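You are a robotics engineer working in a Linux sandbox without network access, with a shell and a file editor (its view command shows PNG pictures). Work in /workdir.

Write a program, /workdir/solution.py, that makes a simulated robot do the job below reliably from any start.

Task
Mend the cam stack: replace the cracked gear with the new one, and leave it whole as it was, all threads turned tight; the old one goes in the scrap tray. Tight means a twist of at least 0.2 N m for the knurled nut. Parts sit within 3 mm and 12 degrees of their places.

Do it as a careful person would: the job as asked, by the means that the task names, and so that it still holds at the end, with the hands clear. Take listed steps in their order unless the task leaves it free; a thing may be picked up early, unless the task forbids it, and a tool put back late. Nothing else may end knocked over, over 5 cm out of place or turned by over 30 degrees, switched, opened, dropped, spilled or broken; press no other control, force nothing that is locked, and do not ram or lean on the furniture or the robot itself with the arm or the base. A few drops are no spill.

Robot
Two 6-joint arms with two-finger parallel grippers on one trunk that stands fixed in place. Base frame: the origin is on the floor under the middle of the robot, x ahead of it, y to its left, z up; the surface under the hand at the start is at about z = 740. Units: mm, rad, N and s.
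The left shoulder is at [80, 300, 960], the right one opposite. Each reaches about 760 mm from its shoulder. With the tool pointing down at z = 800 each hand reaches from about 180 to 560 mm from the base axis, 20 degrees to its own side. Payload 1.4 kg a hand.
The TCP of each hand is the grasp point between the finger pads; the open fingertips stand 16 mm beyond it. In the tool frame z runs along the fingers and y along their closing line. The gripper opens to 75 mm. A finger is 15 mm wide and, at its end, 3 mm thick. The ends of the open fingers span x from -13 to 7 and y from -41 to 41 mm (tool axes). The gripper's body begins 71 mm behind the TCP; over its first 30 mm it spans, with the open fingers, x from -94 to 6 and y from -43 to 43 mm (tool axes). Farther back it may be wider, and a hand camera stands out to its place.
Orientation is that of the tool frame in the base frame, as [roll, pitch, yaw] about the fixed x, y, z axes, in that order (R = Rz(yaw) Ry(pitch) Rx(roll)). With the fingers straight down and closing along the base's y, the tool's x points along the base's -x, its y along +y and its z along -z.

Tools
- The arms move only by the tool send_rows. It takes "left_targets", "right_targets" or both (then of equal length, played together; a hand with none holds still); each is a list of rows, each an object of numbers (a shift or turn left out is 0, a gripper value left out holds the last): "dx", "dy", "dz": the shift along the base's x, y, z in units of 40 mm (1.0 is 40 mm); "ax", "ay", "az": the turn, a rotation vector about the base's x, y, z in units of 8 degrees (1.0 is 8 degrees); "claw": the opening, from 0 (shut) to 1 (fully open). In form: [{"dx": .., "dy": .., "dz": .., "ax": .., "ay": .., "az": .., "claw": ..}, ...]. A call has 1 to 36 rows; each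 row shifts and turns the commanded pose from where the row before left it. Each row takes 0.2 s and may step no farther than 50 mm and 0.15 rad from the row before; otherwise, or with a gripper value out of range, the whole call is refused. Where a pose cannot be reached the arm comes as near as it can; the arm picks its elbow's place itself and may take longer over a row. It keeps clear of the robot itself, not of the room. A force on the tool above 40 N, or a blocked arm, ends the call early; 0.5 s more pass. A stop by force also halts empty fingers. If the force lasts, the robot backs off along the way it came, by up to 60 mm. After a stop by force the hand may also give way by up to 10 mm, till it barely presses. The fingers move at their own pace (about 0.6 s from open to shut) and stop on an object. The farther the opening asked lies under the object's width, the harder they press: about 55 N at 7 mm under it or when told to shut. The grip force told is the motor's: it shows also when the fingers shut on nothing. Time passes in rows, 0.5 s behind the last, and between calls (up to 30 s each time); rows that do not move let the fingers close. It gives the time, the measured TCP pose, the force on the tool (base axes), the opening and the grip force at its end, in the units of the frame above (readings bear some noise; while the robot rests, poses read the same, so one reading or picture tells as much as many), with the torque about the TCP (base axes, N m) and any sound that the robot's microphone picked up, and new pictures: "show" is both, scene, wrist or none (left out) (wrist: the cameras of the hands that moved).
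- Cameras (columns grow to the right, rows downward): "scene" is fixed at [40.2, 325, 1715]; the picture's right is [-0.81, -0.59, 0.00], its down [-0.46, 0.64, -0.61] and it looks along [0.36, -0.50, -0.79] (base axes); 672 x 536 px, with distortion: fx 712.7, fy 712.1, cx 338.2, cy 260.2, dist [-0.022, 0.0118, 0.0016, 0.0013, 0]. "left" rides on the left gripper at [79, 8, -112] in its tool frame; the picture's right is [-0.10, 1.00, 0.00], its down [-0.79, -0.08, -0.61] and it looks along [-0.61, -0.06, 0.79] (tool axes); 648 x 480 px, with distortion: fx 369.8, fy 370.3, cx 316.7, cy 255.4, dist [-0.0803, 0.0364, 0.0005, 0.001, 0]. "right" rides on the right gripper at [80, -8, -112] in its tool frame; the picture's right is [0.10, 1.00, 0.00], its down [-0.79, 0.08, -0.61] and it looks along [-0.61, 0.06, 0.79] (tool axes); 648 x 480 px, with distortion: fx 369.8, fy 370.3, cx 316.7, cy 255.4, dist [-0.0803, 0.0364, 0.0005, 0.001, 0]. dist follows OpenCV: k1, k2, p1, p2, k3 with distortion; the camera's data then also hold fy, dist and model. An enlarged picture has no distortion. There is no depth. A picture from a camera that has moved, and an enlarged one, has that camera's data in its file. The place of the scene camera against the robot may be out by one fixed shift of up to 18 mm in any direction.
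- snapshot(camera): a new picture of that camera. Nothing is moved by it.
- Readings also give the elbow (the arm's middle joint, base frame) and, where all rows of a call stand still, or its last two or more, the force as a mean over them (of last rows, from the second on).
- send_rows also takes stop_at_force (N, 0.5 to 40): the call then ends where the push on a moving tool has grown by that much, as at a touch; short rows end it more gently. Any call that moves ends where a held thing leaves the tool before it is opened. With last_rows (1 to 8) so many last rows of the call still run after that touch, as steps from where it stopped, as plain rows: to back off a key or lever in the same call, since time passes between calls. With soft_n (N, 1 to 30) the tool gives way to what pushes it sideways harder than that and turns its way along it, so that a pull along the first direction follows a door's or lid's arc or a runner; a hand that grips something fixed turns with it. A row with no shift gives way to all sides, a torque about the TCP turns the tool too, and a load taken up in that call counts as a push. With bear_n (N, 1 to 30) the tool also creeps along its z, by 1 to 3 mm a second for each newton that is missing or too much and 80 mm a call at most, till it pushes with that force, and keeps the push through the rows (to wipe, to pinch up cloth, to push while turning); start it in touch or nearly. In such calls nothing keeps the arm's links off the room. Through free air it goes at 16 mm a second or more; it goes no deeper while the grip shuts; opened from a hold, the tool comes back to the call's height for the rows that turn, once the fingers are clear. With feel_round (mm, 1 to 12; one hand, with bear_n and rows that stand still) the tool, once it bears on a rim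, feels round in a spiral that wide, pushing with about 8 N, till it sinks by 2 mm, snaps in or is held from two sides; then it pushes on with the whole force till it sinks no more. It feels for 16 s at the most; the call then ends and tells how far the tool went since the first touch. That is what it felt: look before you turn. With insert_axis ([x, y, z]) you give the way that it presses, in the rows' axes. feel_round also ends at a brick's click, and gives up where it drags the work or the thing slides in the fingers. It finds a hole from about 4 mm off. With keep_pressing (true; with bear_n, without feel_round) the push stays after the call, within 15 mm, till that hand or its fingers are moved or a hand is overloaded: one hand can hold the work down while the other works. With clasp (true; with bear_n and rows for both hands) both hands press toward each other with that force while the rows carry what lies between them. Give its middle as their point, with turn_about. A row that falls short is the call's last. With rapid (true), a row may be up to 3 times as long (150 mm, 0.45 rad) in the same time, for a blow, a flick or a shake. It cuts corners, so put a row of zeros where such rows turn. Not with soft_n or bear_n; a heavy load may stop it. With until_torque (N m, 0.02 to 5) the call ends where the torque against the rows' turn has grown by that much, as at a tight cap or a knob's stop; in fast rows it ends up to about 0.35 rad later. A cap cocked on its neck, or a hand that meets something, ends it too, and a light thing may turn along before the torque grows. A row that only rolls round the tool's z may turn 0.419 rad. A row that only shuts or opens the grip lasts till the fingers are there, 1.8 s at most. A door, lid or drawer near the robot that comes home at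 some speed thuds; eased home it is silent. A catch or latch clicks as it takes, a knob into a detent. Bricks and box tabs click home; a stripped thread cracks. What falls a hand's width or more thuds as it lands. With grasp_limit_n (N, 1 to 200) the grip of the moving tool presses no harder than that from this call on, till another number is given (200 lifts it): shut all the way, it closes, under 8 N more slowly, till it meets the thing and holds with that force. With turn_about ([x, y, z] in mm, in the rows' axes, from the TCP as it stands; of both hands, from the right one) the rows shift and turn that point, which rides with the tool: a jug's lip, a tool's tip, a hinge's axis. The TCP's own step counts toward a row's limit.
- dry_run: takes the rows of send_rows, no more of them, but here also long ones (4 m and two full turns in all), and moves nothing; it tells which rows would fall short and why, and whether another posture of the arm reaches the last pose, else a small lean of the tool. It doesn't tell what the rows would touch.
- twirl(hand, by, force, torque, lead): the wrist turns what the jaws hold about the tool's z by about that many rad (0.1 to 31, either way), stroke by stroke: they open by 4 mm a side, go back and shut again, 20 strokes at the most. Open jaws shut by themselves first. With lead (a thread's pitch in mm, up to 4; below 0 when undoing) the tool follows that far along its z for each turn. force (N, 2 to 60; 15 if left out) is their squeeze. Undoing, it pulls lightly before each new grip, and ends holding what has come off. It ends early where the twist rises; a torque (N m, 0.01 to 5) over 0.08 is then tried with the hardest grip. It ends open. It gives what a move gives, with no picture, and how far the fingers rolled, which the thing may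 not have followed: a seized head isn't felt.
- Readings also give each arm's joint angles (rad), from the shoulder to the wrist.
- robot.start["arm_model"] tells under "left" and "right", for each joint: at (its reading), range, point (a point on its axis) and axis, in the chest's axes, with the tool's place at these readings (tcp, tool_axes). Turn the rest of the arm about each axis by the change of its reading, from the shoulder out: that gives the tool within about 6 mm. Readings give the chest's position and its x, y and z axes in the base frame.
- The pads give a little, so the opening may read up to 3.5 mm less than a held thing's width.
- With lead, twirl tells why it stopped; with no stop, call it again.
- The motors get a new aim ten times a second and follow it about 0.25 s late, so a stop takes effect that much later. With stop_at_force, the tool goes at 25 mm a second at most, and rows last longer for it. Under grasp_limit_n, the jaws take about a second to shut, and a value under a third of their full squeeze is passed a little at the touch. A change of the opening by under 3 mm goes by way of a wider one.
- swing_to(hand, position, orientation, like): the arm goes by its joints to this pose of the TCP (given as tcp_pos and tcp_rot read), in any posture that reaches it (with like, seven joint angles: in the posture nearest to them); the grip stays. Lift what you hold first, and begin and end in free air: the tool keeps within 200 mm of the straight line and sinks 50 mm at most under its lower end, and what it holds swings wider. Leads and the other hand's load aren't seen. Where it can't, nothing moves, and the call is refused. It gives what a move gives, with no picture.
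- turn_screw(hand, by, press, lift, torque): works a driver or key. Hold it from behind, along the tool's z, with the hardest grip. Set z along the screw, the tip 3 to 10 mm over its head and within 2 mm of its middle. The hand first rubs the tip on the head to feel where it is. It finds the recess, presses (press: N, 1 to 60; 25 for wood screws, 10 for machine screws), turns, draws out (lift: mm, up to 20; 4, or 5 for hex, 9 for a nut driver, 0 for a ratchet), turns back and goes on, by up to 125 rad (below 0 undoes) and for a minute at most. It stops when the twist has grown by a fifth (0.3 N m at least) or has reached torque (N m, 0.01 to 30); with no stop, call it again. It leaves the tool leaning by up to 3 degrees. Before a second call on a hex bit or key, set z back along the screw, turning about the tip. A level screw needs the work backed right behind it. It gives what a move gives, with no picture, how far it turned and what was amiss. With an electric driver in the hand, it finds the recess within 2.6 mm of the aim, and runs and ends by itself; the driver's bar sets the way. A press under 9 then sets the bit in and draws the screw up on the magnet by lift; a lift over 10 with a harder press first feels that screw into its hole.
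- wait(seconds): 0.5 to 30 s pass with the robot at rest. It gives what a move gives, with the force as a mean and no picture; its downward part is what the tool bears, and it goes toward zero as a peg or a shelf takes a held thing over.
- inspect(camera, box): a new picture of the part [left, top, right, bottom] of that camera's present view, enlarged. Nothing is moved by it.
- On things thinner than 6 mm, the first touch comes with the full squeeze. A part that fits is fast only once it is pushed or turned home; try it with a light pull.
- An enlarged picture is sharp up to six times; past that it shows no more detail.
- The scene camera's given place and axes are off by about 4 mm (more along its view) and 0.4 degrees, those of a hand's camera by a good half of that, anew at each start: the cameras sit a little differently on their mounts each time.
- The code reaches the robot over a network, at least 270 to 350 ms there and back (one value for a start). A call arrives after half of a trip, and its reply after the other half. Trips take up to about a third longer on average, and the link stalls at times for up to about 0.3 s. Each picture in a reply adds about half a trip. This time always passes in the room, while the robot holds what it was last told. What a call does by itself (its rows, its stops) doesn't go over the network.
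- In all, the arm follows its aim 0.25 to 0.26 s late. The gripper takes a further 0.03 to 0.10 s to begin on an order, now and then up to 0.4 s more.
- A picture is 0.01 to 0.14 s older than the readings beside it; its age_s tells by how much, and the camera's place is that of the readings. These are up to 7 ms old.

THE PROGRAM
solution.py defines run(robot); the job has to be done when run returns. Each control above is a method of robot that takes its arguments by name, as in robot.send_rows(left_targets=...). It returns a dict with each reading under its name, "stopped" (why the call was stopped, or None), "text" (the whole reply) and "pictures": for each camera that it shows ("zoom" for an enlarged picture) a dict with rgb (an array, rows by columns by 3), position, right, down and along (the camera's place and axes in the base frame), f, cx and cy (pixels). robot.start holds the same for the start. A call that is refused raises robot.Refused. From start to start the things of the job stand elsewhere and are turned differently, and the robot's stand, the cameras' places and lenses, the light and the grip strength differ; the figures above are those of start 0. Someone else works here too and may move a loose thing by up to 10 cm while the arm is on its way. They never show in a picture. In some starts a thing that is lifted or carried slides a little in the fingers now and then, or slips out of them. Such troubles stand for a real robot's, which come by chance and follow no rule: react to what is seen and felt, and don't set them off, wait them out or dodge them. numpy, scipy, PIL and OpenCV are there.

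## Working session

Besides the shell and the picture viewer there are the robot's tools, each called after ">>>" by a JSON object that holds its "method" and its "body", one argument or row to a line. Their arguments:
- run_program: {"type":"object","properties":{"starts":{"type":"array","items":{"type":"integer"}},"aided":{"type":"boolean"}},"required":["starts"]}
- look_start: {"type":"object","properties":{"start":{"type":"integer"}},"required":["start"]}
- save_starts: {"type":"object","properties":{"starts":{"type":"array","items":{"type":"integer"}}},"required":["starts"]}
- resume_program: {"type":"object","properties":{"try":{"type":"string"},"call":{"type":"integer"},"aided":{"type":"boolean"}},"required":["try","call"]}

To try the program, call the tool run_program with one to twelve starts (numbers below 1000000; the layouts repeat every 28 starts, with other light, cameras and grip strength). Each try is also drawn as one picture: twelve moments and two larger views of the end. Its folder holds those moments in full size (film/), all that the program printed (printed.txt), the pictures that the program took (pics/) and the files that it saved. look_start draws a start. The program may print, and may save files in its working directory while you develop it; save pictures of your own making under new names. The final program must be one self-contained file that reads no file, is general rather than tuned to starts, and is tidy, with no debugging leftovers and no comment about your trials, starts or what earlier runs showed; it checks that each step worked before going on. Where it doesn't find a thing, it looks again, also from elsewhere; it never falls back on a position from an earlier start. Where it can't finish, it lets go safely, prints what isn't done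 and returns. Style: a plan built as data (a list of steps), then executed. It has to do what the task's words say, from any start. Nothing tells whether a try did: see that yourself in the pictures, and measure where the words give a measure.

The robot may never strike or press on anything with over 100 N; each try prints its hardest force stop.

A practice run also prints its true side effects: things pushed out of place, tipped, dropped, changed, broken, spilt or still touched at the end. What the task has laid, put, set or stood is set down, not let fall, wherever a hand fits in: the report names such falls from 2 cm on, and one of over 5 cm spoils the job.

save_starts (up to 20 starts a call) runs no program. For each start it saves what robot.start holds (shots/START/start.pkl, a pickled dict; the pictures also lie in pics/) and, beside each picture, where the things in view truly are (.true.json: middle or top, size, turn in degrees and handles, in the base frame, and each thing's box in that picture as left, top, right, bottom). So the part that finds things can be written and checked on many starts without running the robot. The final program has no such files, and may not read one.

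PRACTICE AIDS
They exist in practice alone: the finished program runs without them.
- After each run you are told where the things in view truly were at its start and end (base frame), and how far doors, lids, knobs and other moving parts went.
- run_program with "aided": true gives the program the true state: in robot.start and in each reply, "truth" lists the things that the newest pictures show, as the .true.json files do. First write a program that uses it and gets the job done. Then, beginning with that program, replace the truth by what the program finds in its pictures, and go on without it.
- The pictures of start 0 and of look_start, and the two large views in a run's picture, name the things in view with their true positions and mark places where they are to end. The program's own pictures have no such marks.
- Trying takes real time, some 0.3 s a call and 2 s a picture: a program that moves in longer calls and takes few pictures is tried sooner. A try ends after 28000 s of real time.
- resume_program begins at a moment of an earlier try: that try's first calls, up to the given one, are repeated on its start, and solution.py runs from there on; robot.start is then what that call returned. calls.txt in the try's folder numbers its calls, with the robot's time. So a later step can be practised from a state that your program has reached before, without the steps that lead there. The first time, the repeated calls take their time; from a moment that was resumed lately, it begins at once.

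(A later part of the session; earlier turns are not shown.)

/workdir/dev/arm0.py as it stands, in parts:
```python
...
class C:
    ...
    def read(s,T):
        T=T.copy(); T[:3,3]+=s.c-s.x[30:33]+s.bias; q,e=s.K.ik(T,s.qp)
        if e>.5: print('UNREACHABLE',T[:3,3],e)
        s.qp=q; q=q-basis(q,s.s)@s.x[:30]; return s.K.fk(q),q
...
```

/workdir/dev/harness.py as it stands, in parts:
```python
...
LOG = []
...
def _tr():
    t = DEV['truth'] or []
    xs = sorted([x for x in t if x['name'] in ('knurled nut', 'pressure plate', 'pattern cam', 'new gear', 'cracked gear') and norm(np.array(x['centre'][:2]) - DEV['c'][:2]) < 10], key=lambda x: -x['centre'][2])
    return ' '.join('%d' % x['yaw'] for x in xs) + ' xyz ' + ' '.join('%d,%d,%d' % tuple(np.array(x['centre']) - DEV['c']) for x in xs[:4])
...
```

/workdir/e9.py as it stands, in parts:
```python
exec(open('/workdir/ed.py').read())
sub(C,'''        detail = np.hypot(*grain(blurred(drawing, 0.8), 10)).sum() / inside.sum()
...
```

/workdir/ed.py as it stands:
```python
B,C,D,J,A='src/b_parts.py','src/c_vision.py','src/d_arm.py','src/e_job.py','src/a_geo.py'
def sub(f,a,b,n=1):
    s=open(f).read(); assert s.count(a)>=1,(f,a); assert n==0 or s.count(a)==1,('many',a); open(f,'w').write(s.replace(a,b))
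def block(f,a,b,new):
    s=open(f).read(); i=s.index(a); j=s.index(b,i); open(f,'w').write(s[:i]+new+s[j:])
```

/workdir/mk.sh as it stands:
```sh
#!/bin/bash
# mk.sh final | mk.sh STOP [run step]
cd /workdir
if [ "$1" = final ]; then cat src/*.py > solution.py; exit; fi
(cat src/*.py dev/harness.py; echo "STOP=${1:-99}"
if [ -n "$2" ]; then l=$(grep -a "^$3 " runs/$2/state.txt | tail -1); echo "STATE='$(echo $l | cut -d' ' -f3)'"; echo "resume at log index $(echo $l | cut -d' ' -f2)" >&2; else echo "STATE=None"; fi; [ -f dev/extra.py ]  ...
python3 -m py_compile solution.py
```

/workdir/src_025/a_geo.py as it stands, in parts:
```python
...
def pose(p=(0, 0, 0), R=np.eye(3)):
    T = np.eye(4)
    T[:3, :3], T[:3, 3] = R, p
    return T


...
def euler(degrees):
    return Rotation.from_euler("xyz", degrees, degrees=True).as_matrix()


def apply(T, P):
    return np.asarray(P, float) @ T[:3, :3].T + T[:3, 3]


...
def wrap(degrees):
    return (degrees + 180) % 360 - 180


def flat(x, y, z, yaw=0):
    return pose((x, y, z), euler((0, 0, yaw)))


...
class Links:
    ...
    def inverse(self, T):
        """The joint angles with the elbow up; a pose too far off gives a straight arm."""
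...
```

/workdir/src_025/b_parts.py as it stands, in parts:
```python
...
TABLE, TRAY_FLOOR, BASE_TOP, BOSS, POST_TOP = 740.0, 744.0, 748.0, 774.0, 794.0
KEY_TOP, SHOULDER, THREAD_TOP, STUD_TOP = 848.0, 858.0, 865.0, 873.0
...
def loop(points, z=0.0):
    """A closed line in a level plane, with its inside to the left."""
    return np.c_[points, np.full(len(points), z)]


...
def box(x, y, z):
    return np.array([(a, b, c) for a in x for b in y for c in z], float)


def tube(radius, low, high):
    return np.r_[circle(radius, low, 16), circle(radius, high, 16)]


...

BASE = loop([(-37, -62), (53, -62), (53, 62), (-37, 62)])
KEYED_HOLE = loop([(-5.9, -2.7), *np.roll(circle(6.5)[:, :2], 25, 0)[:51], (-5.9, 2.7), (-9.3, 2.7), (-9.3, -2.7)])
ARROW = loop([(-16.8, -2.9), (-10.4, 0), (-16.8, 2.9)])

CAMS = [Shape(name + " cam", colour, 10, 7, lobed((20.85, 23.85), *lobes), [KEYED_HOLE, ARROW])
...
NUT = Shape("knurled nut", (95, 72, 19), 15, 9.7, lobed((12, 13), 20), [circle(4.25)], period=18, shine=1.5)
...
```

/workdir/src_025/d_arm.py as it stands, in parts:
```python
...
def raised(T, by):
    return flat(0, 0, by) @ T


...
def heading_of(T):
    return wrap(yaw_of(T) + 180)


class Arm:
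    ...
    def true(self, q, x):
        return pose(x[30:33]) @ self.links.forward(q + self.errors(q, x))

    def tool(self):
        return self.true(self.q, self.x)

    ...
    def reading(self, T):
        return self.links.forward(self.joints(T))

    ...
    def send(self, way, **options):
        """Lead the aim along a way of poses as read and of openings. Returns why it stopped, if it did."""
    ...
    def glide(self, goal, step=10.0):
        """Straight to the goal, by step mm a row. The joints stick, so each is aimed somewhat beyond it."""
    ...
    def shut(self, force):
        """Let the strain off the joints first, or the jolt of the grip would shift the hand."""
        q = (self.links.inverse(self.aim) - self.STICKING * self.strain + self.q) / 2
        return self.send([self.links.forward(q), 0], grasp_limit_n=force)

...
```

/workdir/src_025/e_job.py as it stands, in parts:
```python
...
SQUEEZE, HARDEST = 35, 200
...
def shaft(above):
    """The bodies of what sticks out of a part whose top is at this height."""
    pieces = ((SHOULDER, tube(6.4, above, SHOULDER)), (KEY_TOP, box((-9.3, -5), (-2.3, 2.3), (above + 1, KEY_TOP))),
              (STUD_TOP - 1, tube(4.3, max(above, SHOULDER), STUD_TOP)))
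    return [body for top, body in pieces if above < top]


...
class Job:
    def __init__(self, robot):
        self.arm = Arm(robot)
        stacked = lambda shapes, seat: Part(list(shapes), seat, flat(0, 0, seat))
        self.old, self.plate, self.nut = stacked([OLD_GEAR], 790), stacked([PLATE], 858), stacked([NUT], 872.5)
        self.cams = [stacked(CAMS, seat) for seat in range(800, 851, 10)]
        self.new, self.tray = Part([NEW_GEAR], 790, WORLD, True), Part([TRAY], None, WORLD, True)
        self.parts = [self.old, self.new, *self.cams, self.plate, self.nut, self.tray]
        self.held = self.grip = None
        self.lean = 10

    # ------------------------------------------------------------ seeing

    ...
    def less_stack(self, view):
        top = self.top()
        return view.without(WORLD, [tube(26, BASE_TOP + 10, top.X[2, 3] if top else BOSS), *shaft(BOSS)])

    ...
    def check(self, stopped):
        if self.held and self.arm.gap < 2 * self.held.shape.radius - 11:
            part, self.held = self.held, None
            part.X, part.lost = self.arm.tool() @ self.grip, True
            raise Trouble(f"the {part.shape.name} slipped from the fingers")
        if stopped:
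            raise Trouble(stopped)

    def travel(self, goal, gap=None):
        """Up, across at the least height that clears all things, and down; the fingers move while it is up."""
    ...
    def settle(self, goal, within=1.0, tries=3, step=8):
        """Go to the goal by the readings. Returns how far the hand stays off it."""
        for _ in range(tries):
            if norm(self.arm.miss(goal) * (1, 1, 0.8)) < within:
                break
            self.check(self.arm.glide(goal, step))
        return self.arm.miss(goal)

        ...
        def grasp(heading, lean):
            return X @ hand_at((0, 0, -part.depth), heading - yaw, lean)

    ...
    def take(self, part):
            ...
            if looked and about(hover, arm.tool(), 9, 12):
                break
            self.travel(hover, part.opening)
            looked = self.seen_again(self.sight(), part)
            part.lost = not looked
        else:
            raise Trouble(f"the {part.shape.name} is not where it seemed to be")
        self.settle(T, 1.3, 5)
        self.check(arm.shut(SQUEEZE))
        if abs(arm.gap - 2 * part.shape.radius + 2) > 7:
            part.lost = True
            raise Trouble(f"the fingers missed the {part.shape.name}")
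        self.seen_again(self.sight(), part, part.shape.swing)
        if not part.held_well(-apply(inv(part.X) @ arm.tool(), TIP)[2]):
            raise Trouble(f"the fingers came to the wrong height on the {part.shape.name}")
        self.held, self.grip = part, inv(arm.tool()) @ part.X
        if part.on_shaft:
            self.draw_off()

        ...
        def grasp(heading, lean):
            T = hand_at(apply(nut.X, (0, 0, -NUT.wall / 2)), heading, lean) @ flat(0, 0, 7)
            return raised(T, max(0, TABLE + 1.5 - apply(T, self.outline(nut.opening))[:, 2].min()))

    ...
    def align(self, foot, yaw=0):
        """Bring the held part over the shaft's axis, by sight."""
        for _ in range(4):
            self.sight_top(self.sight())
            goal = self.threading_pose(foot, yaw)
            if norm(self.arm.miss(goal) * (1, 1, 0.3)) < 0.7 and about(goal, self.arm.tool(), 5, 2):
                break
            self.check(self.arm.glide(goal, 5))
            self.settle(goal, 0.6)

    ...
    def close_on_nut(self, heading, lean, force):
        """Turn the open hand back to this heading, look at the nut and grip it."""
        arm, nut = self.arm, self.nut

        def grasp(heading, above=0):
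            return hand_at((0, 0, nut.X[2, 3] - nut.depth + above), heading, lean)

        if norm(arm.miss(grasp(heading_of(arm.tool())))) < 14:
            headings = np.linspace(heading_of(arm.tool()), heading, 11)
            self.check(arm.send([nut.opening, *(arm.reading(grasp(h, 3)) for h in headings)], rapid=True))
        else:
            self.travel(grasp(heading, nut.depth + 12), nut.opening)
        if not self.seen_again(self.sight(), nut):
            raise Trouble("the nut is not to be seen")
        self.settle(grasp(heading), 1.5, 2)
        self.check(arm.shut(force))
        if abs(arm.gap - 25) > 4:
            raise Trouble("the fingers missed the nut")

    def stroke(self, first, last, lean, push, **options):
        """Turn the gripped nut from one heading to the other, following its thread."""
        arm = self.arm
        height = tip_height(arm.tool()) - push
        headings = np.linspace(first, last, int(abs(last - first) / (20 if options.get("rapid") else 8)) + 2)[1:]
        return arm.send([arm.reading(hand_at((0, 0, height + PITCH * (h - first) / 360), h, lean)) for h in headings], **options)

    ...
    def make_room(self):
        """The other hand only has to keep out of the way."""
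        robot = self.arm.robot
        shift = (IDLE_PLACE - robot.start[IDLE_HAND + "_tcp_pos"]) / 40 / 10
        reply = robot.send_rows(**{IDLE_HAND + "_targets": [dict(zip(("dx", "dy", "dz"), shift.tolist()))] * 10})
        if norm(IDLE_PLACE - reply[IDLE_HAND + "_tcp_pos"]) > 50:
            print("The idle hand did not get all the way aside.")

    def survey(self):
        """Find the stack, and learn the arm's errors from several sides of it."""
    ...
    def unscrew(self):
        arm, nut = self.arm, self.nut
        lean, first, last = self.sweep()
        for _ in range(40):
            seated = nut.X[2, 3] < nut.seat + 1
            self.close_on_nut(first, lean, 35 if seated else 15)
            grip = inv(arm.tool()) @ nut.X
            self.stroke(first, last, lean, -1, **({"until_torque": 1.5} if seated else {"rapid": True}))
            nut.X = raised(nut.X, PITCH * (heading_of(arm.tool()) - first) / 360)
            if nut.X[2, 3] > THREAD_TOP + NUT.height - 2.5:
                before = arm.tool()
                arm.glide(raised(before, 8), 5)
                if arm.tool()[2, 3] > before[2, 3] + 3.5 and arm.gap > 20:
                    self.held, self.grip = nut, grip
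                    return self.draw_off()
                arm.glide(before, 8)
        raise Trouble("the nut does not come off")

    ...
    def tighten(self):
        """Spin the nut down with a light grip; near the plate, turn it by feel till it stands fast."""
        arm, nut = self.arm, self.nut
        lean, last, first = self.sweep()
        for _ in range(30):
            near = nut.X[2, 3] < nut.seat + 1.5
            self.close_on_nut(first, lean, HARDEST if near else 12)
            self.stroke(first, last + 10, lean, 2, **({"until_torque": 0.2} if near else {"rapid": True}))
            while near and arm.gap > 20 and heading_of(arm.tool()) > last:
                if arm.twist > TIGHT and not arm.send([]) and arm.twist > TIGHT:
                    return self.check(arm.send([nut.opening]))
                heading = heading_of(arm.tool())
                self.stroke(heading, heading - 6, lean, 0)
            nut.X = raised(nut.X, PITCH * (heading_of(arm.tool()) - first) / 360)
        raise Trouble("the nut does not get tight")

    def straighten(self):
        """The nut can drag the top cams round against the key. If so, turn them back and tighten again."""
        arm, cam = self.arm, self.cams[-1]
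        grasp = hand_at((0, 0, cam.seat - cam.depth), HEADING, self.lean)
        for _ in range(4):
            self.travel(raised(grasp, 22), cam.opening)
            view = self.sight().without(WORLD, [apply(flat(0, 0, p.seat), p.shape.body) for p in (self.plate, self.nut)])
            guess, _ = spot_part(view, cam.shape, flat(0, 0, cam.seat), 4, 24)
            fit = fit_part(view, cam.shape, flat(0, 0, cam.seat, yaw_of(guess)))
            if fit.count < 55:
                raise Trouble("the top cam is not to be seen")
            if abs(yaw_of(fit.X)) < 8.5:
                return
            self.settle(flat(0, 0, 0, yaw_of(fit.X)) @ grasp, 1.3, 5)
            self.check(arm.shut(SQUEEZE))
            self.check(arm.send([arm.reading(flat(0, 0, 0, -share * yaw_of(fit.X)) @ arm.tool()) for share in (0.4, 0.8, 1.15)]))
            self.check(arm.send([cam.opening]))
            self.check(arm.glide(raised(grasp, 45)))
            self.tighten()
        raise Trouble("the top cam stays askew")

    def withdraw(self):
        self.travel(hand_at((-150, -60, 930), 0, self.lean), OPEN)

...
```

```bash
cd /workdir && cat > e1.py <<'E'
exec(open('/workdir/ed.py').read())
sub(B,'''BASE = loop([(-37, -62), (53, -62), (53, 62), (-37, 62)])
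''','''BASE = loop([(-37, -62), (53, -62), (53, 62), (-37, 62)])
WORM = [*(box((28, 44), ends, (BASE_TOP, POST_TOP)) for ends in ((-43, -29), (29, 43))),
        *(apply(pose((36, 0, 782), euler((90, 0, 0))), tube(r, -half, half)) for r, half in ((9, 16), (4.5, 51)))]
''')
sub(J,"top.X[2, 3] if top else BOSS), *shaft(BOSS)])","top.X[2, 3] if top else BOSS), *shaft(BOSS), *WORM])")
sub(J,'''        self.lean = 10

''','''        self.lean, self.tight = 10, False

''')
sub(J,"nut.X[2, 3] - nut.depth + above), heading, lean)","max(nut.X[2, 3] - nut.depth, SHOULDER + 6.5) + above), heading, lean)")
sub(J,"self.settle(grasp(heading), 1.5, 2)","self.settle(grasp(heading), 1.5, 4)")
sub(J,'''        for _ in range(40):
            seated''','''        for count in range(40):
            seated''')
sub(J,"if nut.X[2, 3] > THREAD_TOP + NUT.height - 2.5:","if nut.X[2, 3] > THREAD_TOP + NUT.height - 2.5 or count > 15:")
sub(J,'''self.stroke(first, last + 10, lean, 2, **({"until_torque": 0.2} if near else {"rapid": True}))''','''self.stroke(first, last + 10, lean, 0 if near else 2, **({"until_torque": 0.2} if near else {"rapid": True}))''')
sub(J,'''                    return self.check(arm.send([nut.opening]))
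''','''                    self.tight = True
                    return self.check(arm.send([nut.opening]))
''')
sub(J,'''        for _ in range(4):
            self.travel(raised(grasp, 22), cam.opening)
''','''        for _ in range(4):
            if not self.tight:
                self.tighten()
            self.travel(raised(grasp, 22), cam.opening)
''')
sub(J,'''            self.check(arm.shut(SQUEEZE))
            self.check(arm.send([arm.reading(flat(0, 0, 0, -share''','''            self.check(arm.shut(SQUEEZE))
            self.tight = False
            self.check(arm.send([arm.reading(flat(0, 0, 0, -share''')
sub(J,'''            self.check(arm.glide(raised(grasp, 45)))
            self.tighten()
''','''            self.check(arm.glide(raised(grasp, 45)))
''')
E
python3 e1.py
cat > dev/extra.py <<'E'
def _yaws():
    return _tr().split(' xyz')[0].split()[:4]
def ramp(job, sign, limit, moved=5, steps=25, size=1.0):
    arm = job.arm; y0 = float(_yaws()[0]); out = []
    for k in range(steps):
        T = arm.true(arm.links.inverse(arm.aim), arm.x)
        with contextlib.redirect_stdout(io.StringIO()):
            arm.send([arm.reading(flat(0, 0, 0, sign * size) @ T)])
        y = float(_yaws()[0]); out.append('%.2f/%d%s' % (arm.twist, wrap(y - y0), LOG[-1]['r'].get('heard', '')))
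        if abs(arm.twist) > limit or abs(wrap(y - y0)) >= moved: break
    print('RAMP', sign, limit, ' '.join(out), '|', *_yaws(), 'h %.1f' % heading_of(arm.tool()))
def regrip(job, h=30):
    job.close_on_nut(h, 8, HARDEST)
def _run(robot):
    job = Job(robot); job.make_room(); job.survey(); arm = job.arm
    regrip(job); print('START', *_yaws())
    ramp(job, 1, 0.9, 6)
    v = int(robot.start['right_tcp_pos'][0] * 10 + robot.start['right_tcp_pos'][1] * 10) % 2
    print('VARIANT', v)
    if v:
        job.stroke(heading_of(arm.tool()), 130, 8, 0); regrip(job, 120)
        print('STOP', job.stroke(120, -60, 8, 0, until_torque=0.2), '%.2f' % arm.twist, *_yaws())
        ramp(job, -1, 0.35, 20); regrip(job); ramp(job, 1, 0.9, 4)
    for limit in (0.25, 0.45, 0.6, 1.2):
        regrip(job); ramp(job, -1, limit, 30, 45); regrip(job); ramp(job, 1, 0.9, 4)
    arm.send([41]); job.withdraw()
E
./mk.sh 99
```

```text
(no output)
```

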